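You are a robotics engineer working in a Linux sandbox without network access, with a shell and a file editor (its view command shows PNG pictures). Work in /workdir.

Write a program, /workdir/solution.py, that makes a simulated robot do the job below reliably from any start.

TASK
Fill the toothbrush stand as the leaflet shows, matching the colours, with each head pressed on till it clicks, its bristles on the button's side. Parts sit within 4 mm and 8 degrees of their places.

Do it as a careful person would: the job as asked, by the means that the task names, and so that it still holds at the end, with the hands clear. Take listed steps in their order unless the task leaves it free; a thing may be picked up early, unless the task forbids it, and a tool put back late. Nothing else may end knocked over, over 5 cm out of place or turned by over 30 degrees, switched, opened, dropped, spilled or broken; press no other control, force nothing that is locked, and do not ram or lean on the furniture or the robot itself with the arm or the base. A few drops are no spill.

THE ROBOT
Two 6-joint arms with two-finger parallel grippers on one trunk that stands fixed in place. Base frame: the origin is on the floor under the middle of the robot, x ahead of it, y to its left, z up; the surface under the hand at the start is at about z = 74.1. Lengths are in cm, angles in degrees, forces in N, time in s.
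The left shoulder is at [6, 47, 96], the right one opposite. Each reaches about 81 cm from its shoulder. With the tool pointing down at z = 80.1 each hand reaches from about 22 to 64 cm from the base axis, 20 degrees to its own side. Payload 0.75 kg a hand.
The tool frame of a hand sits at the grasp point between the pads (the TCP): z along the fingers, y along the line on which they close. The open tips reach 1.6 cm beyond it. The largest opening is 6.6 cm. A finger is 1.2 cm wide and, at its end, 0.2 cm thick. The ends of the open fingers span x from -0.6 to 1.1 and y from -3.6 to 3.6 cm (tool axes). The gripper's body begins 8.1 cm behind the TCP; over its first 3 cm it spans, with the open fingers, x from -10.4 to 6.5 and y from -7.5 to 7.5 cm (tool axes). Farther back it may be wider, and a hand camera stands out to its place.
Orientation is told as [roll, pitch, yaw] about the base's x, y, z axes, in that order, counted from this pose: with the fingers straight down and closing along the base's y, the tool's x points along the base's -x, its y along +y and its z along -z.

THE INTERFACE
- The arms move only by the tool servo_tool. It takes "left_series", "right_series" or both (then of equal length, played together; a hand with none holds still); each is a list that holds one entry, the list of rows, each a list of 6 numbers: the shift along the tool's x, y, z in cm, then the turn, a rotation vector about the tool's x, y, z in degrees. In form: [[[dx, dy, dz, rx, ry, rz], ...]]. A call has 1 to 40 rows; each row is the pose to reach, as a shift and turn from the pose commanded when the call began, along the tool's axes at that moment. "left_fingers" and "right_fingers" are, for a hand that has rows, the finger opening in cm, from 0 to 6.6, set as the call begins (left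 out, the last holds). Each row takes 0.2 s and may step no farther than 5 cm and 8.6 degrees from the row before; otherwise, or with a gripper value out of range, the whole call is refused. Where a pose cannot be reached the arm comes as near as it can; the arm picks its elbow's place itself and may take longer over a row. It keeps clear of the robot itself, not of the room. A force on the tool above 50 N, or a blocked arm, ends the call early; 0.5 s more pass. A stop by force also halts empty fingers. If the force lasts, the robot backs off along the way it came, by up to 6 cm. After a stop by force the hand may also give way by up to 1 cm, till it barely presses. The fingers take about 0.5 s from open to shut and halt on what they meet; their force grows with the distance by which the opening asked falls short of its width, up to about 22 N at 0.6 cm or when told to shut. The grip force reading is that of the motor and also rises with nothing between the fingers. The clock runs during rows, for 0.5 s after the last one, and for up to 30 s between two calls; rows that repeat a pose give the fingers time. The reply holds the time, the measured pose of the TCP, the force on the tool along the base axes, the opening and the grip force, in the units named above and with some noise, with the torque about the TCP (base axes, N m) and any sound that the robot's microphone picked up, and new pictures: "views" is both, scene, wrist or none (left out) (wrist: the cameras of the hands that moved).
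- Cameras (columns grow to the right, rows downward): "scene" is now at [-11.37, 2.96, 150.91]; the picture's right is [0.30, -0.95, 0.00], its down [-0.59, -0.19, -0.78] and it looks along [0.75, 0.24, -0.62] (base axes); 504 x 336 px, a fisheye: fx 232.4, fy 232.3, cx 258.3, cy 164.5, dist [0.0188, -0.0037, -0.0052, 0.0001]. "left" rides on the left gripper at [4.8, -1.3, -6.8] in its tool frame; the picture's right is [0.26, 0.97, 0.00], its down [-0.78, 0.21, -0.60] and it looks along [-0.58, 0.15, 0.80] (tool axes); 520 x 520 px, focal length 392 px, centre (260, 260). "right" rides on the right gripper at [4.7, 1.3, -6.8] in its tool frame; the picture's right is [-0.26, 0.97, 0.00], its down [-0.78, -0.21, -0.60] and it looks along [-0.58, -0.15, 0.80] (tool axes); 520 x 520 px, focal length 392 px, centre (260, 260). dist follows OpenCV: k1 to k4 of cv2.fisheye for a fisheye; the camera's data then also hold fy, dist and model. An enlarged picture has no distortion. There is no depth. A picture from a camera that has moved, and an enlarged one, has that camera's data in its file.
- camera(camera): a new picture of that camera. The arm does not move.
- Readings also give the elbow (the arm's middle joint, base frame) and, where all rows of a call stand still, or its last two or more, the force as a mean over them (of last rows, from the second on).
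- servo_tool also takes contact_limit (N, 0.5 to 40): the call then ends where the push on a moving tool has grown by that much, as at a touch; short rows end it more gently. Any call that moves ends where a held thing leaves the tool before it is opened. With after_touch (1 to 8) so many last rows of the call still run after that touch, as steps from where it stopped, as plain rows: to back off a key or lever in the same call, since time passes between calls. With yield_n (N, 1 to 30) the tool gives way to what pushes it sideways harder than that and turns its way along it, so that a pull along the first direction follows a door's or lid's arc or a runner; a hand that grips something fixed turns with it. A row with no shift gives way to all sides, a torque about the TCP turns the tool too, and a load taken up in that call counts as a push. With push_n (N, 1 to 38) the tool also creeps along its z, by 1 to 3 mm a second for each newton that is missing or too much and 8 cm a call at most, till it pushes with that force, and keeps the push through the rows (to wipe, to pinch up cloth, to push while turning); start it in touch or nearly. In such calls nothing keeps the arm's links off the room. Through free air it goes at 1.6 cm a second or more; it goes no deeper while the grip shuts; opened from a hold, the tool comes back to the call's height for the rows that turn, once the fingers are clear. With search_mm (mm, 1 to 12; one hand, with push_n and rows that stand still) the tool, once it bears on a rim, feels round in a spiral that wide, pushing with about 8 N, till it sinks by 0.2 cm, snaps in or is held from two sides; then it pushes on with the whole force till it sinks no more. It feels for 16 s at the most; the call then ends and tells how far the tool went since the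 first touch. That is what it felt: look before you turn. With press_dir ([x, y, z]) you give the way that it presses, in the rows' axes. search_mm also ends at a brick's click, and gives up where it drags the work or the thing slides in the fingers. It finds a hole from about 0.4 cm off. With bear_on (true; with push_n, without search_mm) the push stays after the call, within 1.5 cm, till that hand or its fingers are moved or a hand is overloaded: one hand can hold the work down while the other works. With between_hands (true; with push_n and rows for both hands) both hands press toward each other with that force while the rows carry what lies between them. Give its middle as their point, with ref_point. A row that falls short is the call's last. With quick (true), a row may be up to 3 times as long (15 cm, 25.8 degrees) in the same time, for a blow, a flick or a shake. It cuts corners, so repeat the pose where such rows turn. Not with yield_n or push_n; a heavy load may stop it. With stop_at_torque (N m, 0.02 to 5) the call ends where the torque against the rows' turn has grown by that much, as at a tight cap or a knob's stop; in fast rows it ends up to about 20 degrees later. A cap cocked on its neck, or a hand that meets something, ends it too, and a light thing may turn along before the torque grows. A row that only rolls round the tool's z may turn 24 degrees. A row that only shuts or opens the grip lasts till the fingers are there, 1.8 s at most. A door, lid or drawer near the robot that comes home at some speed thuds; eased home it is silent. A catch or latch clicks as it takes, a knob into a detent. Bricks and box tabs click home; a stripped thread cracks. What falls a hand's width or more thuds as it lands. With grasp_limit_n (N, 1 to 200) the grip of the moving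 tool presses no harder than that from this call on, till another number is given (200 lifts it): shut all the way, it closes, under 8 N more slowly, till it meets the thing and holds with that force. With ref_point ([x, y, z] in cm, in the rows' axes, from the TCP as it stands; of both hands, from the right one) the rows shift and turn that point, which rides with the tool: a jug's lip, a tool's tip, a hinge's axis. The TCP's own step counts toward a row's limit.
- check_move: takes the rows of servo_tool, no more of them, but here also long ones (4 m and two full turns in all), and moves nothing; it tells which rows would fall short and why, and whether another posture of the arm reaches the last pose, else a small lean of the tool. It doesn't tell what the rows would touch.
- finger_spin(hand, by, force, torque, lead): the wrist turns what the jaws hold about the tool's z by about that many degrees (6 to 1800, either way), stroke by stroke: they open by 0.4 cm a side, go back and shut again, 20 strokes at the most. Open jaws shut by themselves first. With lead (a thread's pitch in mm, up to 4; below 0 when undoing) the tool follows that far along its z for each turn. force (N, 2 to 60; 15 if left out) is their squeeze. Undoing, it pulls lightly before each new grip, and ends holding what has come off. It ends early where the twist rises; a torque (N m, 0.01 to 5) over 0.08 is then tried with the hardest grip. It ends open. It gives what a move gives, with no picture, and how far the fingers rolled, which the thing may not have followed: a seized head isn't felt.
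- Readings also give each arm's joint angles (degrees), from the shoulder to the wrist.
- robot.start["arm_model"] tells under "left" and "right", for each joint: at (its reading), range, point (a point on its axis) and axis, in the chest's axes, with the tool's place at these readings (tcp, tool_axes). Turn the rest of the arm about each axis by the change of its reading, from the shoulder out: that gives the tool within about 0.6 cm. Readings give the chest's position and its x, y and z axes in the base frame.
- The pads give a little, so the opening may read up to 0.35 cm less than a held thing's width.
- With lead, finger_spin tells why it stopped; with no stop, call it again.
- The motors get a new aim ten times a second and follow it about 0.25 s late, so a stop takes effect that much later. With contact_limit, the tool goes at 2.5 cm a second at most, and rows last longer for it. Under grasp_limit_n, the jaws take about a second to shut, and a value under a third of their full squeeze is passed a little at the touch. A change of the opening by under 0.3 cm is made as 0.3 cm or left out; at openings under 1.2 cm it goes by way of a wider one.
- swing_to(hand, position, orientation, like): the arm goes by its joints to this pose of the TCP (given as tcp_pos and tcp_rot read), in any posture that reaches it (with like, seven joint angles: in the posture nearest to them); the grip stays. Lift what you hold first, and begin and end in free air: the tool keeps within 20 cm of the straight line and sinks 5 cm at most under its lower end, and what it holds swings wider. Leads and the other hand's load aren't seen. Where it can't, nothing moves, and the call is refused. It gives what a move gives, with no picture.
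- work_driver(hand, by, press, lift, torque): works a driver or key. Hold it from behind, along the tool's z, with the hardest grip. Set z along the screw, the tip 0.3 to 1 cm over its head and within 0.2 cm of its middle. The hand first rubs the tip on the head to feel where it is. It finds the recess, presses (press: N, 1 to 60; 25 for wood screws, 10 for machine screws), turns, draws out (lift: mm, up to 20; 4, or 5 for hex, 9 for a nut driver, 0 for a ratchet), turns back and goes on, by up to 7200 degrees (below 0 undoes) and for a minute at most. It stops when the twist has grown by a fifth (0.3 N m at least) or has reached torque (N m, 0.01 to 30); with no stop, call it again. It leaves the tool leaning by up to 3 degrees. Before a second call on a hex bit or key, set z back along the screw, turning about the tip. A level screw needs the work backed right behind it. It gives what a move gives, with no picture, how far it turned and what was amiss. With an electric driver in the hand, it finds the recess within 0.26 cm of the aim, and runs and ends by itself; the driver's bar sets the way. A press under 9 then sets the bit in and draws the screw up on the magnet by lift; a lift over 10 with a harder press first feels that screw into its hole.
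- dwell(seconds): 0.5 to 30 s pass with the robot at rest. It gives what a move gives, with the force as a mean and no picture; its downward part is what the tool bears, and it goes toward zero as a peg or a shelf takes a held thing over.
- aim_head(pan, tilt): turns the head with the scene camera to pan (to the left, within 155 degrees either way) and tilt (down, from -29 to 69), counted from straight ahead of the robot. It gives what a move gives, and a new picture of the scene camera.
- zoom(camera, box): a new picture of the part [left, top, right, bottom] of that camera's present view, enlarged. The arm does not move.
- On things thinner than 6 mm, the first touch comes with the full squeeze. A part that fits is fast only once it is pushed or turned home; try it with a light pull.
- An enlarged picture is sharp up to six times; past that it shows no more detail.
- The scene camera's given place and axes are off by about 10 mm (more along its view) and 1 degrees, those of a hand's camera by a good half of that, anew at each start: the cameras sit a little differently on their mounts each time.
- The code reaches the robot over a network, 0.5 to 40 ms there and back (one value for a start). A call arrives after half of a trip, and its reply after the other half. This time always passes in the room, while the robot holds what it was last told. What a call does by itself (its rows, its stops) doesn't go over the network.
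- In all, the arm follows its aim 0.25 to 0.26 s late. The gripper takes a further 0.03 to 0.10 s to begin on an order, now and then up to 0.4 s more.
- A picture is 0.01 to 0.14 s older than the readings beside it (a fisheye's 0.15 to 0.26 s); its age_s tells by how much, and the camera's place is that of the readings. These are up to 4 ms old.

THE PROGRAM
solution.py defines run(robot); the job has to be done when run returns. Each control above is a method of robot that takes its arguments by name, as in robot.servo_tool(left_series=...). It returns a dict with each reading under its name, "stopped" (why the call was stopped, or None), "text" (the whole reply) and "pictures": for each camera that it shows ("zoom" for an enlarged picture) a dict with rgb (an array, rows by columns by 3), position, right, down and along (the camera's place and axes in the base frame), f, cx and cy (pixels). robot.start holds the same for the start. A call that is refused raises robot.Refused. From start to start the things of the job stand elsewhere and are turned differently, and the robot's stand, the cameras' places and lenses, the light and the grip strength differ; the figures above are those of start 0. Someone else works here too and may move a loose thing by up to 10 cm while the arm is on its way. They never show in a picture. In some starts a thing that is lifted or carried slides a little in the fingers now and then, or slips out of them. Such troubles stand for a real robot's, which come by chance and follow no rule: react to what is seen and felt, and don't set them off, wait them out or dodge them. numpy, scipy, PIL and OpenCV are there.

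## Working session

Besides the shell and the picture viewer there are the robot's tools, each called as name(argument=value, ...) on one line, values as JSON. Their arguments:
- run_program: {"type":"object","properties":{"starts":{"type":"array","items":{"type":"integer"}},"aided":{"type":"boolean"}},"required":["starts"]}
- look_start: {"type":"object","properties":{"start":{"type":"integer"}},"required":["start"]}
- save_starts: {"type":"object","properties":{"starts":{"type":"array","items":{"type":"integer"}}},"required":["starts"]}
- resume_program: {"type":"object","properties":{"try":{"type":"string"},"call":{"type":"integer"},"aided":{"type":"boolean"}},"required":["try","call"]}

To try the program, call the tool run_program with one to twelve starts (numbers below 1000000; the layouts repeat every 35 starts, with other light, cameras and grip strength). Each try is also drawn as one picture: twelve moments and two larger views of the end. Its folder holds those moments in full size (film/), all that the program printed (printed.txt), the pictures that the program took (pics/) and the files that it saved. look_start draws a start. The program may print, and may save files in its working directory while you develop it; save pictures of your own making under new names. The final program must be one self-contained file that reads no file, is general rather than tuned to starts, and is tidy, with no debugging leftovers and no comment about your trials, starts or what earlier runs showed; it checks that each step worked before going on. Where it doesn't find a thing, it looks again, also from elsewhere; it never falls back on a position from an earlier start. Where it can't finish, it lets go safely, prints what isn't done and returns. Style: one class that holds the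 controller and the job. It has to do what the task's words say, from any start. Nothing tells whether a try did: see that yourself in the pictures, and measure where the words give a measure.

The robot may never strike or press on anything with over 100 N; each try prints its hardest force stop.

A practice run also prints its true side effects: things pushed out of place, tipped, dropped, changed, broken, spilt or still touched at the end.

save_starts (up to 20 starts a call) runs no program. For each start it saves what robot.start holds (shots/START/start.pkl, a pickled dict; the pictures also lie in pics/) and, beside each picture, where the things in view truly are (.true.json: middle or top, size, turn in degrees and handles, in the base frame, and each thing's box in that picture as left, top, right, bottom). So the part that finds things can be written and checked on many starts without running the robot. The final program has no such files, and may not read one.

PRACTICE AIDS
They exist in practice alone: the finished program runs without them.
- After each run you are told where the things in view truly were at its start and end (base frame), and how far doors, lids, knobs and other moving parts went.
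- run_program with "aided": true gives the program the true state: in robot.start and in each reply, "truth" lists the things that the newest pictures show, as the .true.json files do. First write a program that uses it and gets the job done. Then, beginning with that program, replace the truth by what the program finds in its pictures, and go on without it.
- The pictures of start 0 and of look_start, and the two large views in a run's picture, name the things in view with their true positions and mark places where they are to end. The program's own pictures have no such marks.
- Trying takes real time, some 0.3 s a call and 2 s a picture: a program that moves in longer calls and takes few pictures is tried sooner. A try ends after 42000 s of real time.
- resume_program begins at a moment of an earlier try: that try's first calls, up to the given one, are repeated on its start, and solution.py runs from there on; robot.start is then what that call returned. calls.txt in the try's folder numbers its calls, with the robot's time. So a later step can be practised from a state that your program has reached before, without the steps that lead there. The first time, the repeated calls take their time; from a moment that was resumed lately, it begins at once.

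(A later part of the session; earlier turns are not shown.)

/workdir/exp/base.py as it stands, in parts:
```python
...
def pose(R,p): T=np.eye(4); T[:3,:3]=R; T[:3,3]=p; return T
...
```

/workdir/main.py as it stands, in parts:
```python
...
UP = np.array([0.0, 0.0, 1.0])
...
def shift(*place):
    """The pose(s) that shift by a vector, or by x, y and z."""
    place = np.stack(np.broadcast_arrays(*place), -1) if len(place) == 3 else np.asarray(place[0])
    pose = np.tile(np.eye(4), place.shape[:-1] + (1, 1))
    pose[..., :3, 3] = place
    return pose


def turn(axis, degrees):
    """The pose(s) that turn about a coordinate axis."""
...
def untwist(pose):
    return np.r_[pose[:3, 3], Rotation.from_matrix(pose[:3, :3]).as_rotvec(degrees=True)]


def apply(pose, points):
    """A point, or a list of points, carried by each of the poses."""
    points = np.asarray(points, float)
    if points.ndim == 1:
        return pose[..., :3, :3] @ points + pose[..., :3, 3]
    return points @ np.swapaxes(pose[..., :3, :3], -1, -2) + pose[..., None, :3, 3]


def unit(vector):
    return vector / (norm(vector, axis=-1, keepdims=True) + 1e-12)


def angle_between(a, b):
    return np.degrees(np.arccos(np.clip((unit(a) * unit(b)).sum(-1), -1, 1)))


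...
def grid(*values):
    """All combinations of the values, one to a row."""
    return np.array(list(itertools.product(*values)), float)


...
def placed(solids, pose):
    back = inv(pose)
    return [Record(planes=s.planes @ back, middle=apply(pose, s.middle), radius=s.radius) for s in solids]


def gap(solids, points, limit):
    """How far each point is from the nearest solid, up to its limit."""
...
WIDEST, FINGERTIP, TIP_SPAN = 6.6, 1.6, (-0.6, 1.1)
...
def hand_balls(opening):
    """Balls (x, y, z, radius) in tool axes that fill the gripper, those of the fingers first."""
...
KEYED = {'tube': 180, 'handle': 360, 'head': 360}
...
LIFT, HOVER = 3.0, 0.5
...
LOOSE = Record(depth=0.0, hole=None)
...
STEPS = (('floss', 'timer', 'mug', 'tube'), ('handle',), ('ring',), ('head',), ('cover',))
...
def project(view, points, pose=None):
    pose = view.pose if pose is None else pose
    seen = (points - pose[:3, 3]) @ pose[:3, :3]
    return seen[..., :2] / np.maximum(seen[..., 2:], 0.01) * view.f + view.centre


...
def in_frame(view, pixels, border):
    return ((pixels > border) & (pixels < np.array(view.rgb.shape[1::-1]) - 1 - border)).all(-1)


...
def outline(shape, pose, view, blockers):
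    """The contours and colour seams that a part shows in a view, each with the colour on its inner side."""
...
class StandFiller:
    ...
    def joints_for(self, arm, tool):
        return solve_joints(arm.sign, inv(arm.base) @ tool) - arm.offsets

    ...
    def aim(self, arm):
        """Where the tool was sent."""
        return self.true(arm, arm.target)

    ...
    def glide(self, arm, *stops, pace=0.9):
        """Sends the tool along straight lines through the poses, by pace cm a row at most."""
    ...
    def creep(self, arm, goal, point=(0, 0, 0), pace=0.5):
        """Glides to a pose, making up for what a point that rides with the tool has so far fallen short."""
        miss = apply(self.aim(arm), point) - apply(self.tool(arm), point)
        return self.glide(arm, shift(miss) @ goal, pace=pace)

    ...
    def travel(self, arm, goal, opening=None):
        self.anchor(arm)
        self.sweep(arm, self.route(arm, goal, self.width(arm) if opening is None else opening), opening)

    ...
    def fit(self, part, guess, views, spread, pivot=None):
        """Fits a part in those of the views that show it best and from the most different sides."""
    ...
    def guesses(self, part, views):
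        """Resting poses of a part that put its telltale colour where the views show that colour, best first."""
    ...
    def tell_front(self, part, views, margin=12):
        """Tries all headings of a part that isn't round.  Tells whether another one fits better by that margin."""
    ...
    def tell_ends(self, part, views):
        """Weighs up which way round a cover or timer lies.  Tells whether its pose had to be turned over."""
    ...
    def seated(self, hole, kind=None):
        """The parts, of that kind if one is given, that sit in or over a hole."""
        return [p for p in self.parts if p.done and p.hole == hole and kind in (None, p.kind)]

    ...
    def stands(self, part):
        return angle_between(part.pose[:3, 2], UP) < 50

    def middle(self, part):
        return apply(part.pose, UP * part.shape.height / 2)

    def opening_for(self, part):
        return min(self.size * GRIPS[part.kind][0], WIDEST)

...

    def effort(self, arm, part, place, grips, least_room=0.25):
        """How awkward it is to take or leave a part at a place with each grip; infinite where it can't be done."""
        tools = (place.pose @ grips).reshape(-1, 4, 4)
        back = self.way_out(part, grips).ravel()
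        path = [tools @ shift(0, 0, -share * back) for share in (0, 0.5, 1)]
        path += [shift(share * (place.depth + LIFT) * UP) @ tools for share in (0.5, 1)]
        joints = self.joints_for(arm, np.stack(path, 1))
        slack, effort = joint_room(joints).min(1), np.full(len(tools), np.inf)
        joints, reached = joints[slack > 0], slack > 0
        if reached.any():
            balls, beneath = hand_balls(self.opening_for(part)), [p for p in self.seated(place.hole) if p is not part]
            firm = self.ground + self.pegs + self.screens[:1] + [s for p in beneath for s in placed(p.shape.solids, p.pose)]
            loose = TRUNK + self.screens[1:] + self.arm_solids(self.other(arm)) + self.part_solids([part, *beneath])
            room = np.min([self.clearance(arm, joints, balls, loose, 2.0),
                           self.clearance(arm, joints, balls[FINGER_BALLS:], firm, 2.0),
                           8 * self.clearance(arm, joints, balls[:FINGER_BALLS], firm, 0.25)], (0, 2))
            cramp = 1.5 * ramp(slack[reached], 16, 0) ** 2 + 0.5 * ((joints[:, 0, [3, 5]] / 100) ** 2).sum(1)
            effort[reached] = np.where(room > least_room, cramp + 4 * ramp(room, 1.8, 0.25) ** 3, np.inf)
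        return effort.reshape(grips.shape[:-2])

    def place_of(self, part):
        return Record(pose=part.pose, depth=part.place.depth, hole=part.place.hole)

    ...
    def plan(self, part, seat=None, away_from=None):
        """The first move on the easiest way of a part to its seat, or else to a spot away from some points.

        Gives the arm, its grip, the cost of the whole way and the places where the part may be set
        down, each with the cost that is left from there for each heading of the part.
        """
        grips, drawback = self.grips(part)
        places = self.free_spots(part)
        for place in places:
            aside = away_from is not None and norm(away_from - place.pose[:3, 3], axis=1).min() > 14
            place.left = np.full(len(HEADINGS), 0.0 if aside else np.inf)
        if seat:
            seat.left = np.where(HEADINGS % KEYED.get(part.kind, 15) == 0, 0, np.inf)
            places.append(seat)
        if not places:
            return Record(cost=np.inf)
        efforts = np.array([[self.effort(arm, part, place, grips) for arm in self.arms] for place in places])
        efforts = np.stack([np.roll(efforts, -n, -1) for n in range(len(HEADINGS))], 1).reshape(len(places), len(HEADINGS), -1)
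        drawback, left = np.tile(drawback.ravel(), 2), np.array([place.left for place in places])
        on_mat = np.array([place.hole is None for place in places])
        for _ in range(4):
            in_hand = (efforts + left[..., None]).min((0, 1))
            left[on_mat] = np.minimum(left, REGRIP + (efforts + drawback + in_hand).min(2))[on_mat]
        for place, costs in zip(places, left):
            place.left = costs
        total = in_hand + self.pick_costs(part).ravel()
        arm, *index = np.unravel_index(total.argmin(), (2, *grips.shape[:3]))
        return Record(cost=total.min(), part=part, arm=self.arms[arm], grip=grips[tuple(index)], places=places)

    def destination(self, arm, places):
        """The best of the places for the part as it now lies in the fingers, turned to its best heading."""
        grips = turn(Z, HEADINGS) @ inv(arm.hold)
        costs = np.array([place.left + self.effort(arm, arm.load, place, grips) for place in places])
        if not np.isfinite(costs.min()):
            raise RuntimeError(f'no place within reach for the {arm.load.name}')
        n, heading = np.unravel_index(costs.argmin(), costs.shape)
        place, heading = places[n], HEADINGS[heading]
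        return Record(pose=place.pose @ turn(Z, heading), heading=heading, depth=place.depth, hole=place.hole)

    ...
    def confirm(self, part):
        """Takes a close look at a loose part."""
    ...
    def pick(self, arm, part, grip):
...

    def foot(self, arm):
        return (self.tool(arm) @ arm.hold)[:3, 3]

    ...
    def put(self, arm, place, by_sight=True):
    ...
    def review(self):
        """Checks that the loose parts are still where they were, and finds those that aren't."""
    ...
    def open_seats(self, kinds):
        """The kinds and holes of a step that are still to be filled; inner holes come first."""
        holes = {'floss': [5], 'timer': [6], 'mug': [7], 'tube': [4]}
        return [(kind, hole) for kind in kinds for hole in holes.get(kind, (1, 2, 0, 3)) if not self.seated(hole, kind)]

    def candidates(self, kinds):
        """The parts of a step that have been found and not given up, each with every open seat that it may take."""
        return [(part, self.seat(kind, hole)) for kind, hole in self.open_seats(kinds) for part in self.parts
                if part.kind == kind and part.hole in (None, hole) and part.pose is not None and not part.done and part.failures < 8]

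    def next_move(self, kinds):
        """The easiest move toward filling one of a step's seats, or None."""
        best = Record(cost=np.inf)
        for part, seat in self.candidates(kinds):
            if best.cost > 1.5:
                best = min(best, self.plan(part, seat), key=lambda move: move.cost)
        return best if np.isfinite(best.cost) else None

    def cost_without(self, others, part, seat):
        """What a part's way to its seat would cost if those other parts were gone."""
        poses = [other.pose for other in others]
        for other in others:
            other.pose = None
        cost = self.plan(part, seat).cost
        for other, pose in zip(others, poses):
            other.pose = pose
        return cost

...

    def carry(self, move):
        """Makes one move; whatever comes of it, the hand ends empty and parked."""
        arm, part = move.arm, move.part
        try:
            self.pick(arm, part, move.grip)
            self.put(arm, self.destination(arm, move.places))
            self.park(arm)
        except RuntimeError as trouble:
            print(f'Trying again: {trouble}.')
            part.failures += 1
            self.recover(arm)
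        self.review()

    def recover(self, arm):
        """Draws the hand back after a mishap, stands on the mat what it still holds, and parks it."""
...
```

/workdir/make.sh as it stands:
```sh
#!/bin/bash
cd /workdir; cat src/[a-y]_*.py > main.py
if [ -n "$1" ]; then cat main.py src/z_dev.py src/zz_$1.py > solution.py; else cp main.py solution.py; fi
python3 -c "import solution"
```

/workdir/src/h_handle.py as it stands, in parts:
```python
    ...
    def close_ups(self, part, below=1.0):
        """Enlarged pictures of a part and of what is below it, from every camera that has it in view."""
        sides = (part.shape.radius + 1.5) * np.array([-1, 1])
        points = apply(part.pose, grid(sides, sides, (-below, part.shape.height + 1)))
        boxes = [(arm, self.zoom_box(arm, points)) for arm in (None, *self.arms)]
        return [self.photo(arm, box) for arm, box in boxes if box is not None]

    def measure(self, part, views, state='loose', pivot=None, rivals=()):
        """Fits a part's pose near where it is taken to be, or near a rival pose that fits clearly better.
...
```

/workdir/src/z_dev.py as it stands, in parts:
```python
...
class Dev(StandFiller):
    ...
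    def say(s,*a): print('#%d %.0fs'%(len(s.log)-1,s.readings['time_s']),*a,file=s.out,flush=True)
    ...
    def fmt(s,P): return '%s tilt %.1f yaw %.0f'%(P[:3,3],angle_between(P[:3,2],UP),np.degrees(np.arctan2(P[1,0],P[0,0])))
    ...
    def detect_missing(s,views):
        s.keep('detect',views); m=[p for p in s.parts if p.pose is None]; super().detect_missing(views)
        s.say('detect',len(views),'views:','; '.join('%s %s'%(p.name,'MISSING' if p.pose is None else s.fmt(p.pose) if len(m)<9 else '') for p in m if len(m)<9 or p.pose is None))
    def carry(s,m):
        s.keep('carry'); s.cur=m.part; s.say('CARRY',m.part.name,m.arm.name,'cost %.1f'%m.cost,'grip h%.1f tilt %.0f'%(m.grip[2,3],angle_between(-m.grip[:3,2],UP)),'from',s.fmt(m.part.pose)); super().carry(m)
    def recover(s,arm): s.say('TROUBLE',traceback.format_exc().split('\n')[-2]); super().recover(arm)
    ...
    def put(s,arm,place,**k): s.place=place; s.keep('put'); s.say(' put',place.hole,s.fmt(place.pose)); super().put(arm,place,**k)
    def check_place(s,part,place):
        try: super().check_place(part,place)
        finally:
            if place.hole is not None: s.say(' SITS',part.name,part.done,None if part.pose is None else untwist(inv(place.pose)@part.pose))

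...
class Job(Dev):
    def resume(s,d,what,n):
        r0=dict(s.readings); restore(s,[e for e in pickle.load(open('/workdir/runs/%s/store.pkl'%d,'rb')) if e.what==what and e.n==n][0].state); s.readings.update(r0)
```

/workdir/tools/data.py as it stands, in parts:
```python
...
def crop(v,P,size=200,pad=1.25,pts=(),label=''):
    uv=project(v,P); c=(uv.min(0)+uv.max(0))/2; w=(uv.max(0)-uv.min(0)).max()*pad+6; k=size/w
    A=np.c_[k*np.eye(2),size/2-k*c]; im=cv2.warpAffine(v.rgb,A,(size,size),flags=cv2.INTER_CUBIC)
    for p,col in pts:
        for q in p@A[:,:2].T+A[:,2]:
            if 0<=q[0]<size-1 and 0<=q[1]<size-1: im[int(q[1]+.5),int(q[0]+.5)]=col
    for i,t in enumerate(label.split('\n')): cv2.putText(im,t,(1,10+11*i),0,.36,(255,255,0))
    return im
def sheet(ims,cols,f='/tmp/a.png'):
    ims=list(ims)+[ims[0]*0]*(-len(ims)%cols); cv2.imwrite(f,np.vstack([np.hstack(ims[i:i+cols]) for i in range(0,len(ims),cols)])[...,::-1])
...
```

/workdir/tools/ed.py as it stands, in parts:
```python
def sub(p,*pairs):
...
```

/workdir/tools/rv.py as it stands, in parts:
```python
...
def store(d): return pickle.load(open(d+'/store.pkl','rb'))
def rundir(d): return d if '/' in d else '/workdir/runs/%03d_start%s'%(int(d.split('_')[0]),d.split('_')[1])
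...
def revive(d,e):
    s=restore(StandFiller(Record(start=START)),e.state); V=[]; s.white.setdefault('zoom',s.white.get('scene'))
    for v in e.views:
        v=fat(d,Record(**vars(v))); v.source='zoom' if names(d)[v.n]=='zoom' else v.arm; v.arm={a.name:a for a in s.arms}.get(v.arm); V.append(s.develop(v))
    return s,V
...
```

View /workdir/runs/023_start87/film.png

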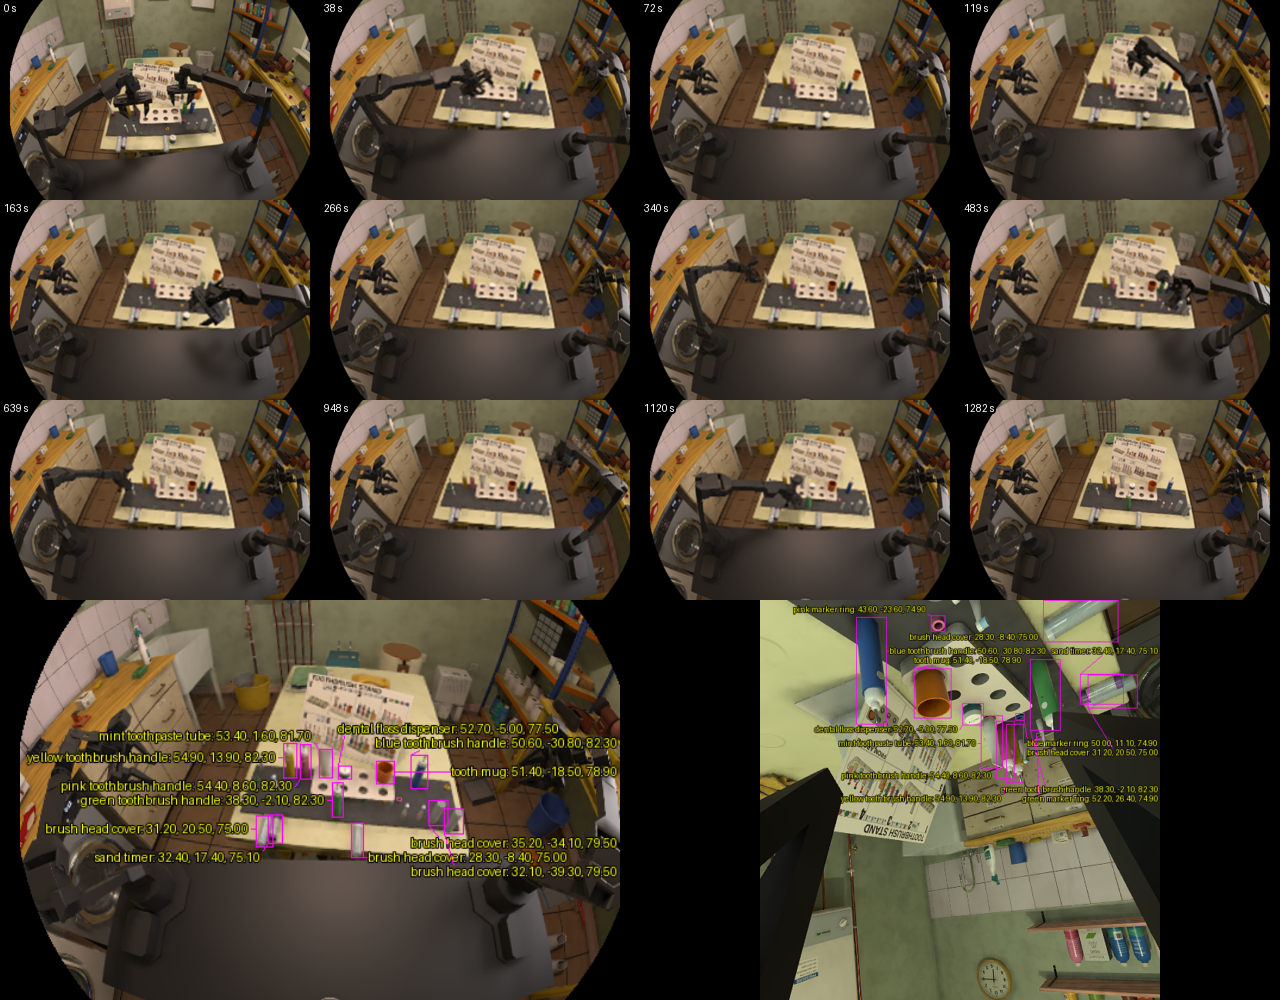

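```bash
cd /workdir; export OMP_NUM_THREADS=1 OPENBLAS_NUM_THREADS=1; cat tools/ev.py | head -40; cat src/d_motion.py; sed -n 140,206p src/a_geometry.py
```

```text
import sys; sys.path.insert(0,'/workdir/tools')
from rv import *
def yaw(P): return np.degrees(np.arctan2(P[1,0],P[0,0]))
def events(runs,kind,first=True):
    """measure events; tag: rest (untouched), held, set (after put)"""
    for d in runs:
        touched=set()
        for e in store(d):
            if e.what!='measure': continue
            p=e.state['parts'][e.part]; held=any(a['load']==e.part for a in e.state['arms'])
            if held: touched.add(e.part)
            e.tag='held' if held else 'set' if e.part in touched else 'rest'; e.d=d; e.id='%s/%d'%(d.split('start')[-1],e.n)
            if p['kind']==kind or kind is None: yield e
def R(n): return sorted(glob.glob('/workdir/runs/%03d_start*'%n),key=lambda s:int(s.split('start')[-1]))


class StandFiller:
    """The controller and the job.  A step that doesn't work out raises RuntimeError."""

    def __init__(self, robot):
        self.robot = robot
        self.readings, self.clicked = dict(robot.start), False
        self.random = np.random.default_rng(1)
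        self.arms = [self.new_arm('left', -1), self.new_arm('right', 1)]
        self.lens = robot.start['pictures']['scene']
        self.scene_mount, self.white = np.eye(4), {}
        self.stand, self.size = None, 1.0
        self.mat = self.mat_top = self.table_top = None
        self.screens, self.ground, self.pegs, self.unknown = [], [], [], []
        self.parts, self.faults = [], []

    def new_arm(self, name, sign):
        shoulder = shift(SHOULDER * (1, sign, 1))
        arm = Record(name=name, sign=sign, shoulder=shoulder, base=shoulder, offsets=np.zeros(6), mount=np.eye(4),
                     load=None, way_back=None, lens=self.robot.start['pictures'][name])
        self.lose_track(arm)
        arm.camera = inv(arm.command) @ camera_pose(arm.lens)
        return arm

    # ------------------------------------------------------------------------ moving

    def call(self, control, **arguments):
        try:
            reply = getattr(self.robot, control)(**arguments)
        except self.robot.Refused as refusal:
            raise RuntimeError(f'{control} was refused ({refusal})') from refusal
        self.readings.update(reply)
        self.clicked |= any(line.startswith('heard') and ('snap' in line or 'click' in line) for line in reply['text'].splitlines())
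        return reply

    def other(self, arm):
        return self.arms[arm is self.arms[0]]

    def read_pose(self, arm):
        """The tool's pose as the motors tell it."""
        roll, pitch, yaw = self.readings[f'{arm.name}_tcp_rot']
        return shift(self.readings[f'{arm.name}_tcp_pos']) @ turn(Z, yaw) @ turn(Y, pitch) @ turn(X, roll) @ turn(Y, 180)

    def joints(self, arm):
        return np.delete(self.readings[f'{arm.name}_joint angles'], 2).astype(float)

    def width(self, arm):
        return self.readings[f'{arm.name}_width']

    def told(self, arm, joints):
        """The pose that has to be commanded to get these joints."""
        return arm.shoulder @ links(arm.sign, joints)[2]

    def true(self, arm, joints):
        """The pose that the tool truly has at these joints."""
        return arm.base @ links(arm.sign, joints + arm.offsets)[2]

    def joints_for(self, arm, tool):
        return solve_joints(arm.sign, inv(arm.base) @ tool) - arm.offsets

    def correction(self, arm, joints):
        return self.true(arm, joints) @ inv(self.told(arm, joints))

    def tool(self, arm):
        """Where the tool truly is."""
        return self.correction(arm, self.joints(arm)) @ self.read_pose(arm)

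    def aim(self, arm):
        """Where the tool was sent."""
        return self.true(arm, arm.target)

    def drive(self, arm, path, opening=None, **options):
        """Sends the arm through the postures, one to a row."""
        commands = []
        for joints in path:
            arm.lead, arm.target = np.clip(arm.lead + 5 * (joints - arm.target), *joint_lead(joints)), joints
            commands.append(self.told(arm, joints + arm.lead))
        if opening is not None:
            options[f'{arm.name}_fingers'] = float(opening)
        for batch in np.array_split(commands, (len(commands) + 39) // 40):
            rows = [untwist(inv(arm.command) @ pose).tolist() for pose in batch]
            reply = self.call('servo_tool', **{f'{arm.name}_series': [rows]}, **options)
            arm.command = batch[-1]
            if reply['stopped'] or 'out of reach' in reply['text']:
                self.lose_track(arm)
                raise RuntimeError(f"the {arm.name} arm stopped early ({reply['stopped'] or 'out of reach'})")
        return reply

    def lose_track(self, arm):
        """Notes that the commanded pose, from which rows count, is only known to be near the one read."""
        arm.command, arm.target, arm.lead, arm.adrift = self.read_pose(arm), self.joints(arm), np.zeros(6), True

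    def anchor(self, arm):
        """Makes the commanded pose known again.  Only in free air."""
        if arm.adrift:
            self.lose_track(arm)
            position, orientation, angles = (list(map(float, self.readings[f'{arm.name}_{key}']))
                                             for key in ('tcp_pos', 'tcp_rot', 'joint angles'))
            self.call('swing_to', hand=arm.name, position=position, orientation=orientation, like=angles)
            arm.adrift = False

    def sweep(self, arm, stops, opening=None):
        """Goes by the joints through the stops."""
        path, here = [], arm.target
        for there in stops:
            tools = self.told(arm, np.linspace(here, there, 21))
            steps = np.array([untwist(inv(a) @ b) for a, b in zip(tools, tools[1:])])
            pace = max(norm(steps[:, :3], axis=1).max() / (3.2 if arm.load else 4.2), norm(steps[:, 3:], axis=1).max() / 7.5,
                       np.abs(there - here).max() / 200)
            path += [*(here + eased(20 * pace + 1) * (there - here)), there]
            here = there
        self.drive(arm, path, opening)

    def glide(self, arm, *stops, pace=0.9):
        """Sends the tool along straight lines through the poses, by pace cm a row at most."""
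        path, here = [], self.aim(arm)
        for there in stops:
            step = untwist(inv(here) @ there)
            path += [here @ twist(part) for part in eased(max(norm(step[:3]) / pace, norm(step[3:]) / 4)) * step]
            here = there
        return self.drive(arm, self.joints_for(arm, np.array(path + [here])))

    def creep(self, arm, goal, point=(0, 0, 0), pace=0.5):
        """Glides to a pose, making up for what a point that rides with the tool has so far fallen short."""
        miss = apply(self.aim(arm), point) - apply(self.tool(arm), point)
        return self.glide(arm, shift(miss) @ goal, pace=pace)

    def open_fingers(self, arm, opening):
        self.drive(arm, [arm.target] * 4, opening)

    def shut_fingers(self, arm, squeeze):
        self.drive(arm, [arm.target] * 8, 0, grasp_limit_n=squeeze)

    def arm_solids(self, arm, camera=True):
        upper, fore, _ = (arm.base @ link for link in links(arm.sign, self.joints(arm) + arm.offsets))
        tool = self.tool(arm)
        solids = placed(HAND_BODY + HAND_CAMERA * camera, tool) + placed(LIMB, fore) + placed(LIMB, upper)
        for side, finger in zip((-1, 1), FINGERS):
            solids += placed(finger, tool @ shift(0, side * self.width(arm) / 2, 0))
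        return solids

    def part_solids(self, but=()):
        return [s for part in self.parts if part.pose is not None and not any(part is p for p in but)
                for s in placed(part.shape.solids, part.pose)]

    def obstacles(self, arm, but=()):
        return (TRUNK + self.screens + self.ground + self.pegs + self.unknown + self.arm_solids(self.other(arm))
                + self.part_solids([arm.load, *but]))

    def clearance(self, arm, joints, balls, obstacles, limit):
        """The least room between the obstacles and the arm, with those balls on its tool, for each posture.

        The trunk counts once more where the motors take the tool to be, since the robot goes by that.
        """
        _, fore, tool = (arm.base @ link for link in links(arm.sign, joints + arm.offsets))
        centres = np.concatenate([apply(tool, balls[:, :3]), apply(fore, LIMB_BALLS[:, :3])], -2)
        radii = np.r_[balls[:, 3], LIMB_BALLS[:, 3]]
        to_trunk = gap(TRUNK, apply(self.told(arm, joints), balls[:, :3]), balls[:, 3] + limit) - balls[:, 3]
        return np.minimum((gap(obstacles, centres, radii + limit) - radii).min(-1), to_trunk.min(-1))

    def route(self, arm, goal, opening):
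        """Stops that lead from the present joints to the goal, clear of everything."""
        obstacles, balls = self.obstacles(arm), np.vstack([hand_balls(w) for w in {opening, self.width(arm)}])
        if arm.load:
            held = arm.load.shape.balls
            balls = np.vstack([balls, np.c_[apply(arm.hold, held[:, :3]), held[:, 3]]])
        ends = np.array([self.joints(arm), goal])
        tools = self.true(arm, ends)
        inward = unit((arm.base[:3, 3] - tools[:, :3, 3]) * (1, 1, 0))
        detours = np.vstack([self.joints_for(arm, shift(UP * up + inward * back) @ tools)
                             for up in (3, 6, 10, 15, 21, 28) for back in (0, 5, 12)])
        detours = np.vstack([detours, detours + self.random.normal(0, 6, detours.shape)])
        nodes = np.vstack([ends, detours[joint_room(detours) > 0]])
        end_room = self.clearance(arm, ends, balls, obstacles, 2.0) - 0.25

        def length(a, b):
            return norm((nodes[a] - nodes[b]) * (1.1, 1.1, 0.8, 0.35, 0.4, 0.25))

        def free(a, b):
            path = np.linspace(nodes[a], nodes[b], int(length(a, b)) + 3)
            from_ends = norm(self.true(arm, path)[:, None, :3, 3] - tools[:, :3, 3], axis=2)
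            needed = np.minimum((end_room + 0.2 * np.maximum(from_ends - 3, 0)).min(1), 1.7)
            return (self.clearance(arm, path, balls, obstacles, 2.0) >= needed).all()

        queue, reached = [(0.0, 0.0, [0])], set()
        while queue:
            _, cost, path = heapq.heappop(queue)
            if path[-1] in reached or (len(path) > 1 and not free(*path[-2:])):
                continue
            if path[-1] == 1:
                return nodes[path[1:]]
            reached.add(path[-1])
            for node in set(range(len(nodes))) - reached:
                so_far = cost + length(path[-1], node) + 8
                heapq.heappush(queue, (so_far + length(node, 1), so_far, path + [node]))
        raise RuntimeError(f'no clear way for the {arm.name} arm')

    def travel(self, arm, goal, opening=None):
        self.anchor(arm)
        self.sweep(arm, self.route(arm, goal, self.width(arm) if opening is None else opening), opening)

    def rise(self, arm):
        """Goes straight up over everything that may stand on the table, as far as the arm can."""
        path = self.joints_for(arm, shift(0, 0, np.arange(0, self.mat_top + 20 - self.aim(arm)[Z, 3], 1.5)) @ self.aim(arm))
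        if len(path):
            room = self.clearance(arm, path, hand_balls(self.width(arm)), self.obstacles(arm), 1.0)
            steps = np.cumprod((joint_room(path) > 0) & (room > room[0] - 0.3)).sum()
            if steps > 1:
                self.glide(arm, self.true(arm, path[steps - 1]))

    def park(self, arm):
        if np.abs(self.joints(arm) - arm.rest).max() > 3:
            self.travel(arm, arm.rest)
        if not arm.load and self.width(arm) < WIDEST - 0.4:
            self.open_fingers(arm, WIDEST)
    q = np.moveaxis(joints, -1, 0)
    upper = turn(Z, sign * q[0]) @ turn(Y, q[1])
    fore = upper @ shift(UPPER_ARM) @ turn(Y, q[2])
    tool = fore @ shift(0, 0, FOREARM) @ turn(Z, sign * q[3]) @ turn(Y, q[4]) @ turn(Z, sign * q[5])
    return upper, fore, tool @ shift(0, 0, HAND)


def solve_joints(sign, tool):
    """Joints for tool pose(s) seen from the shoulder; out of reach, the elbow comes out of range."""
    wrist = tool[..., :3, 3] - HAND * tool[..., :3, 2]
    upper, kink = norm(UPPER_ARM), np.arctan2(UPPER_ARM[X], UPPER_ARM[Z])
    bend = np.arccos(np.clip(((wrist ** 2).sum(-1) - upper ** 2 - FOREARM ** 2) / (2 * upper * FOREARM), -1, 1))
    lean = np.arctan2(np.hypot(wrist[..., X], wrist[..., Y]), wrist[..., Z])
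    lean = lean - np.arctan2(FOREARM * np.sin(bend), upper + FOREARM * np.cos(bend))
    swing = np.arctan2(wrist[..., Y], wrist[..., X])
    rest = turn(Y, -np.degrees(lean + bend)) @ turn(Z, -np.degrees(swing)) @ tool
    return np.degrees(np.stack([
        sign * swing, lean - kink, bend + kink, sign * np.arctan2(rest[..., 1, 2], rest[..., 0, 2]),
        np.arccos(np.clip(rest[..., 2, 2], -1, 1)), sign * np.arctan2(rest[..., 2, 1], -rest[..., 2, 0])], -1))


def joint_room(joints):
    """Degrees left to the nearest end of a joint's range."""
    return np.minimum(joints - JOINT_RANGE[0], JOINT_RANGE[1] - joints).min(-1)


def joint_lead(joints):
    """By how much each joint's command has to lead it, for friction and sag, as it turns back and forth."""
    forearm = abs(np.sin(np.radians(joints[1] + joints[2])))
    whole = max(0.62 * np.sin(np.radians(joints[1] + 11)) + 0.38 * forearm, 0)
    return np.array([[-0.17, -0.23 - 2.3 * whole, -0.15 - 0.7 * forearm, -0.25, -0.3, -0.15],
                     [0.17, 0.12 - 0.67 * whole, 0.0, 0.3, 0.18, 0.22]])


def hand_balls(opening):
    """Balls (x, y, z, radius) in tool axes that fill the gripper, those of the fingers first."""
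    balls = []
    for z in (1.48, 1.0, 0.4, -0.3, -1.2, -2.3, -3.8, -5.8):
        back, front = (np.interp(z, (-5, FINGERTIP), edge) for edge in zip((-2.6, 2.9), TIP_SPAN))
        radius = np.interp(z, (-5, -2, 0, FINGERTIP), (1.3, 0.75, 0.35, 0.1))
        balls += list(grid(np.linspace(back + radius, front - radius, 3), np.array([-1, 1]) * (opening / 2 + radius), [z], [radius]))
    rail = grid((-1.9, 1.2), np.linspace(-6.3, 6.3, 6), [-8.9], [2.1])
    cameras = np.vstack([grid([5.1], (-1.5, 1.5), [-8.4], [1.9]), grid((-9.4, -5.5), [0], [-11.8], [3.4])])
    return np.vstack([balls, rail, cameras, grid([-0.6], [0], (-12.5, -16, -20), [4.2])])


def between_pads(hold):
    """A part's pose against the tool once the pads have centred it, and the pivot on it where they touch."""
    axis = unit(hold[:3, 2] * (1, 0, 1))
    height = (0.5 * FINGERTIP * UP - hold[:3, 3]) @ hold[:3, 2]
    touch = shift(apply(hold, height * UP) * (1, 0, 1))
    squared = twist(np.r_[0, 0, 0, np.degrees(np.cross(hold[:3, 2], axis))]) @ shift(-hold[:3, 3]) @ hold
    hold = touch @ squared @ shift(-height * UP)
    return hold, inv(hold) @ touch @ turn(Y, np.degrees(np.arctan2(axis[X], axis[Z])))


FINGER_BALLS = 48
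FINGERS = [[solid(grid((-.6, .6), (.1 * y, .25 * y), [FINGERTIP]), grid((-2.6, 2.9), (y, 2.5 * y), (-5, -7.5)))]
           for y in (-1, 1)]
HAND_BODY = [solid(grid((-3.3, 2.6), (-7.5, 7.5), (-10.3, -7.8))), solid(grid((-11.6, -3), (-2.3, 2.3), (-14, -9.5))),
             solid(grid((-4.2, 2.5), (-3.5, 3.5), (-22, -10)))]
HAND_CAMERA = [solid(grid((2.5, 6.5), (-2.8, 2.8), (-9.6, -7.2)))]
LIMB = [solid(grid((-3, 3), (-3.5, 3.5), (-2, 32)))]
LIMB_BALLS = grid([0], [0], np.arange(0, 30, 4.0), [4.0])
TRUNK = [solid(grid((-25, 18), (-65, 65), (0, 83))), solid(grid((-25, -4), (-15, 15), (0, 125)))] + [
    solid(apply(shift(SHOULDER * (1, sign, 1)) @ turn(Z, np.arange(0, 360, 30)), grid([12], [0], (-15, -2))).reshape(-1, 3))
    for sign in (-1, 1)]
```

```bash
cd /workdir; export OMP_NUM_THREADS=1 OPENBLAS_NUM_THREADS=1; cat > /tmp/p87.py <<'E'
import sys; sys.path.insert(0,'/workdir/tools')
from ev import *
d=rundir('23_87')
E=[e for e in store(d) if e.what=='detect']; C=[e for e in store(d) if e.what=='carry']
s,V=revive(d,E[0]); s2,_=revive(d,C[3])
t=[p for p in s2.parts if p.kind=='timer'][0]; c=min([p for p in s2.parts if p.kind=='cover'],key=lambda p:norm(s2.middle(p)-s2.middle(t)))
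print(s2.size, s2.middle(t), s2.middle(c), t.pose[:3,2], c.pose[:3,2], apply(inv(t.pose),apply(c.pose,np.outer((0,.5,1),UP*c.shape.height))), s2.mat_top,s2.table_top)
print('gap',gap(placed(c.shape.solids,c.pose),apply(t.pose,t.shape.faces.at),3).min())
ims=[]
for v in V:
    P=apply(t.pose,grid((-5,5),(-5,5),(-2,11)))
    if in_frame(v,project(v,s2.middle(t)[None]),20).all(): ims.append(crop(v,P,390,1.0,[(outline(q.shape,q.pose,v,[]).pixels,(0,255,0)) for q in (t,c)],''))
print(len(ims)); ims=ims[:8]; sheet(ims+[ims[0]*0]*(-len(ims)%4),4)
E
python3 /tmp/p87.py
```

```text
1.0561537913240688 [32.76 17.11 74.89] [31.64 20.3  74.87] [-0.99  0.12  0.01] [-0.99  0.12 -0.  ] [[-0.01 -3.01  0.64]
 [ 0.04 -3.04  5.71]
 [ 0.1  -3.06 10.77]] 74.38282449934158 73.53790146628232
gap -0.015414525126587364
8
```

View /tmp/a.png

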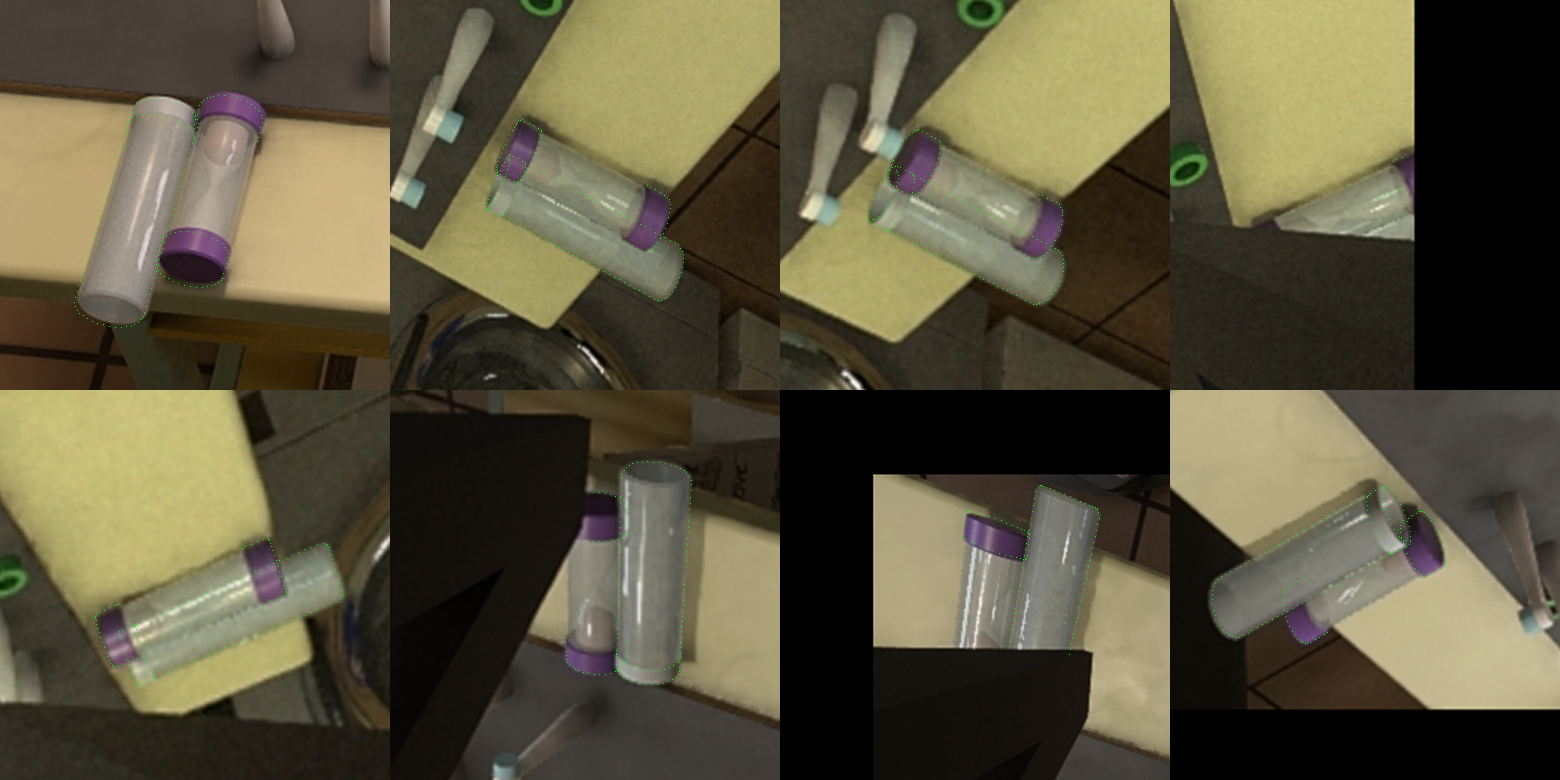

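```bash
cd /workdir; cat tools/ed.py; cat src/zz_stuck.py; cp -r src /tmp/src_bak1; cat > /tmp/e1.py <<'E'
import sys; sys.path.insert(0,'/workdir/tools')
from ed import sub
sub('f', '''        """The best fit of a part anywhere on the table, or None."""
        poses, best, tried = self.guesses(part, views), None, []
''','''        """The best fit of a part anywhere on the table, or in the seat that it was being brought to, or None."""
        poses, best, tried = self.guesses(part, views), None, []
        if part.place.hole is not None:
            poses.insert(0, part.place.pose)
''','''                part.pose, part.place, part.ends_sure = fit.pose, LOOSE, 0.0
                self.tell_ends(part, views)
                if not fit.found:
                    part.pose = None
''','''                part.pose, part.ends_sure = fit.pose, 0.0
                self.tell_ends(part, views)
                if not fit.found:
                    part.pose = None
                elif part.place.hole is not None:
                    self.note_seat(part)

    def askew(self, part, off):
        """By how much a part is turned against its place, so far as that matters for its kind."""
        return norm(untwist(off)[3:]) if part.kind in KEYED else angle_between(off[:3, 2], UP)

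    def sits_right(self, part):
        off = inv(part.place.pose) @ part.pose
        return norm(off[:3, 3]) < 0.35 and self.askew(part, off) < 6.5

    def note_seat(self, part):
        """Notes whether a part has got into the seat that it was brought to.  A head counts only once it is pressed."""
        if self.sits_right(part) and part.kind != 'head':
            part.hole, part.done = part.place.hole, True
        elif norm(part.pose[:3, 3] - part.place.pose[:3, 3]) > part.place.depth + 0.5:
            part.place = LOOSE
''')
sub('h', '''        fast = part.kind == 'head' and place.hole is not None
''','''        part.place, fast = place, part.kind == 'head' and place.hole is not None
''','''        part.place = place
        if fast:''','''        if fast:''',
('        self.check_place(part, place)\n','''            raise RuntimeError(f'the {part.name} does not sit right')'''),
'''        self.check_place(part)

    def check_place(self, part):
        """Looks whether a part that was let go sits as it should."""
        part.pose, hole = part.place.pose, part.place.hole
        views = self.close_ups(part)
        found = self.measure(part, views)
        if self.tell_front(part, views):
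            found = self.measure(part, views)
        if part.done:
            if not (found and self.sits_right(part)):
                self.faults.append(f"the head on the {self.seated(hole, 'handle')[0].name} may sit askew")
        elif not found:
            part.pose = None
            raise RuntimeError(f'the {part.name} is not to be made out where it was let go')
        elif hole is not None:
            self.note_seat(part)
            if not part.done:
    ''')
E
python3 /tmp/e1.py; tail -25 src/h_handle.py
```

```text
def sub(p,*pairs):
    p='/workdir/src/'+[f for f in __import__('os').listdir('/workdir/src') if f.startswith(p+'_') or f==p+'.py'][0] if '/' not in p else p
    s=open(p).read()
    for a,b in zip(pairs[::2],pairs[1::2]):
        if isinstance(a,tuple):
            assert s.count(a[0])==1,(p,a,s.count(a[0])); i=s.index(a[0]); j=s.index(a[1],i+1) if a[1] else len(s); s=s[:i]+b+s[j:]
        else:
            assert s.count(a)==1,(p,a,s.count(a)); s=s.replace(a,b)
    open(p,'w').write(s)
    def work(s):
        s.resume('018_start9','put',691)
        arm=s.arms[0]
        def rep(t): r=s.readings; print(t,s.foot(arm),r['left_force'],r['left_wrist_torque'],s.width(arm),s.joints(arm)-arm.target-arm.lead)
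        rep('start')
        s.photo(s.arms[1]); s.photo(arm); s.photo()
        for a in s.arms: s.photo(a,s.zoom_box(a,s.foot(arm)+grid((-2,2),(-2,2),(-1,2))))
        s.call('dwell',seconds=5); rep('dwell')
        s.glide(arm,shift(-1.2*UP)@s.aim(arm)); rep('down')
        s.glide(arm,shift(2*UP)@s.aim(arm)); rep('up')
        s.glide(arm,shift(-2*UP)@s.aim(arm)); rep('down')
        s.drive(arm,[arm.target]*8,0,grasp_limit_n=8); rep('soft')
        s.glide(arm,shift(2*UP)@s.aim(arm)); rep('up')
            self.draw_back(arm)
        else:
            raise RuntimeError(f'the {part.name} does not go into its place')
        if fast:
            part.hole, part.done = place.hole, True
        self.release(arm)
        self.check_place(part)

    def check_place(self, part):
        """Looks whether a part that was let go sits as it should."""
        part.pose, hole = part.place.pose, part.place.hole
        views = self.close_ups(part)
        found = self.measure(part, views)
        if self.tell_front(part, views):
            found = self.measure(part, views)
        if part.done:
            if not (found and self.sits_right(part)):
                self.faults.append(f"the head on the {self.seated(hole, 'handle')[0].name} may sit askew")
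        elif not found:
            part.pose = None
            raise RuntimeError(f'the {part.name} is not to be made out where it was let go')
        elif hole is not None:
            self.note_seat(part)
            if not part.done:
                raise RuntimeError(f'the {part.name} does not sit right')
```

```bash
cd /workdir; cat > /tmp/e2.py <<'E'
import sys; sys.path.insert(0,'/workdir/tools')
from ed import sub
sub('g','def effort(self, arm, part, place, grips, least_room=0.25):','def effort(self, arm, part, place, grips, least_room=0.25, opening=None):',
'''            balls, beneath = hand_balls(self.opening_for(part)), [p for p in self.seated(place.hole) if p is not part]
''','''            balls = hand_balls(opening or self.opening_for(part))
            beneath = [p for p in self.seated(place.hole) if p is not part]
''','grip=grips[tuple(index)], places=places)','grip=grips[tuple(index)], places=places, roll=None)',
'''    def destination(self, arm, places):''','''    def cost_if(self, part, seat, changes):
        """What a part's way to its seat would cost if some parts had other poses, or were gone."""
        before = [(other, other.pose) for other, _ in changes]
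        for other, pose in changes:
            other.pose = pose
        cost = self.plan(part, seat).cost
        for other, pose in before:
            other.pose = pose
        return cost

    def plan_roll(self, part, seat):
        """The easiest way to roll a lying part aside, between the fingertips, to where it can be taken."""
        across, opening = unit(np.cross(UP, part.pose[:3, 2])), 2 * part.shape.radius - 0.2
        heading, tilt = grid(np.degrees(np.arctan2(across[Y], across[X])) + np.array([-90, 90]), (0, -10, 10)).T
        tips = shift(self.middle(part) + 0.6 * part.shape.radius * UP) @ turn(Z, heading) @ turn(Y, 180 - tilt)
        grips = inv(part.pose) @ tips @ shift(-FINGERTIP * UP)
        efforts = np.array([self.effort(arm, part, self.place_of(part), grips, 0.05, opening) for arm in self.arms])
        ways = np.outer((-1.8, 1.8), across)
        costs = [self.cost_if(part, seat, [(part, shift(way) @ part.pose)]) for way in ways]
        arm, grip = np.unravel_index(efforts.argmin(), efforts.shape)
        return Record(cost=efforts.min() + min(costs), part=part, arm=self.arms[arm], grip=grips[grip], opening=opening,
                      roll=ways[np.argmin(costs)])

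    def destination(self, arm, places):''')
sub('h','''    def foot(self, arm):''','''    def roll(self, move):
        """Straddles the top of a lying part with the fingertips and rolls it aside between them."""
        arm, part = move.arm, move.part
        self.travel(arm, self.joints_for(arm, shift(LIFT * UP) @ part.pose @ move.grip), move.opening)
        for short in (1.0, 0.0):
            self.confirm(part)
            self.creep(arm, shift(short * UP) @ part.pose @ move.grip)
        self.glide(arm, shift(move.roll) @ self.aim(arm), pace=0.1)
        part.pose = shift(move.roll) @ part.pose
        self.glide(arm, shift(LIFT * UP) @ self.aim(arm), pace=0.4)
        self.confirm(part)

    def foot(self, arm):''')
sub('i',('    def cost_without(','    def carry('),'''    def set_aside(self, part, seat):
        """A move that takes away the loose part which most hinders a part on the way to its seat."""
        points = np.array([self.middle(part), seat.pose[:3, 3]])

        def distance(other):
            return norm(points - self.middle(other), axis=1).min()

        near = [p for p in self.parts if p is not part and p.pose is not None and not p.done and distance(p) < 20]
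        if np.isfinite(self.cost_if(part, seat, [(p, None) for p in near])):
            for other in sorted(near, key=lambda p: min(self.cost_if(part, seat, [(p, None)]), 20) + distance(p) / 10):
                move = self.plan(other, away_from=np.vstack([points, self.middle(other)]))
                if np.isfinite(move.cost):
                    return move
        return Record(cost=np.inf)

    def make_way(self, kinds):
        """A move that makes room for a step which can't go on, or None."""
        for part, seat in self.candidates(kinds):
            for means in [self.set_aside] if self.stands(part) else [self.plan_roll, self.set_aside]:
                move = means(part, seat)
                if np.isfinite(move.cost):
                    part.failures += 1
                    return move
        return None

''','''            self.pick(arm, part, move.grip)
            self.put(arm, self.destination(arm, move.places))
''','''            if move.roll is None:
                self.pick(arm, part, move.grip)
                self.put(arm, self.destination(arm, move.places))
            else:
                self.roll(move)
''')
sub('z_dev','''    def check_place(s,part,place):
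        try: super().check_place(part,place)''','''    def check_place(s,part):
        place=part.place
        try: super().check_place(part)''',"s.say('CARRY',m.part.name","s.say('CARRY' if m.roll is None else 'CARRY ROLL',m.part.name",
"else s.fmt(p.pose) if len(m)<9","else s.fmt(p.pose)+' DONE'*p.done if len(m)<9")
E
python3 /tmp/e2.py; cat > src/zz_res.py <<'E'
    def work(s):
        t=s.readings['time_s']
        if t<600:
            s.resume('023_start87','carry',250)
            for _ in range(5):
                if not s.open_seats(STEPS[0]): break
                s.carry(s.next_move(STEPS[0]) or s.make_way(STEPS[0]))
        else:
            s.resume('023_start80','measure',822); p=[p for p in s.parts if p.name=='yellow ring'][0]; p.pose=None
            s.recover(s.arms[1]); s.review(); print(p.done, p.pose is None or untwist(inv(p.place.pose)@p.pose))
E
./make.sh res; export OMP_NUM_THREADS=1 OPENBLAS_NUM_THREADS=1; cat > /tmp/p87b.py <<'E'
import sys,time; sys.path.insert(0,'/workdir/tools')
from ev import *
d=rundir('23_87'); C=[e for e in store(d) if e.what=='carry']
s,_=revive(d,C[3]); t=time.time(); m=s.make_way(STEPS[0]); print(time.time()-t,m.part.name,m.arm.name,m.cost,m.roll,(m.part.pose@m.grip).round(2))
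E
python3 /tmp/p87b.py
```

```text
9.646724224090576 timer left 14.840828450490086 [-0.21 -1.79  0.  ] [[-0.98  0.12 -0.17 33.04]
 [ 0.11  0.99  0.02 17.08]
 [ 0.17  0.   -0.98 77.36]
 [ 0.    0.    0.    1.  ]]
```

resume_program(try="023_start87", call=250)

```text
start 87: the program ran to its end; ended at 695 s after 122 calls; force stops 0; side effects: none; picture: runs/024_start87/film.png
truly, at the start (base frame, cm): blue toothbrush handle middle [50.6, -30.8, 82.3], turned -96.0 degrees; blue marker ring middle [50.0, 11.1, 74.9], turned -122.0 degrees; brush head cover middle [31.2, 20.5, 75.0], turned -96.0 degrees; pink toothbrush handle middle [54.4, 8.6, 82.3], turned -96.0 degrees; pink marker ring middle [43.6, -23.6, 74.9], turned 39.0 degrees; brush head cover middle [35.2, -34.1, 79.5], turned 132.0 degrees; green toothbrush handle middle [51.1, -25.4, 82.3], turned -96.0 degrees; green marker ring middle [37.8, 6.4, 74.9], turned 39.0 degrees; brush head cover middle [28.3, -8.4, 75.0], turned 86.0 degrees; yellow toothbrush handle middle [54.9, 13.9, 82.3], turned -96.0 degrees; yellow marker ring middle [38.9, -11.2, 74.9], turned -89.0 degrees; brush head cover middle [32.1, -39.3, 79.5], turned 143.0 degrees; mint toothpaste tube middle [56.4, 26.9, 81.2], turned 27.0 degrees; dental floss dispenser middle [30.1, -12.9, 76.1], turned -146.0 degrees; sand timer middle [32.4, 17.4, 75.1], turned -96.0 degrees; tooth mug middle [66.1, -41.0, 77.5], turned -154.0 degrees
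truly, at the end (base frame, cm): blue toothbrush handle middle [50.6, -30.8, 82.3], turned -96.0 degrees; blue marker ring middle [50.0, 11.1, 74.9], turned -122.0 degrees; brush head cover middle [31.2, 20.5, 75.0], turned -96.0 degrees; pink toothbrush handle middle [54.4, 8.6, 82.3], turned -96.0 degrees; pink marker ring middle [43.6, -23.6, 74.9], turned 39.0 degrees; brush head cover middle [35.2, -34.1, 79.5], turned 132.0 degrees; green toothbrush handle middle [51.1, -25.4, 82.3], turned -96.0 degrees; green marker ring middle [37.8, 6.4, 74.9], turned 39.0 degrees; brush head cover middle [28.3, -8.4, 75.0], turned 86.0 degrees; yellow toothbrush handle middle [54.9, 13.9, 82.3], turned -96.0 degrees; yellow marker ring middle [38.9, -11.2, 74.9], turned -89.0 degrees; brush head cover middle [32.1, -39.3, 79.5], turned 143.0 degrees; mint toothpaste tube middle [53.4, 1.6, 81.7], turned 84.0 degrees; dental floss dispenser middle [52.7, -5.0, 77.5], turned 171.0 degrees; sand timer middle [52.1, -11.7, 79.2], turned 63.0 degrees; tooth mug middle [51.4, -18.5, 78.9], turned 169.0 degrees
```

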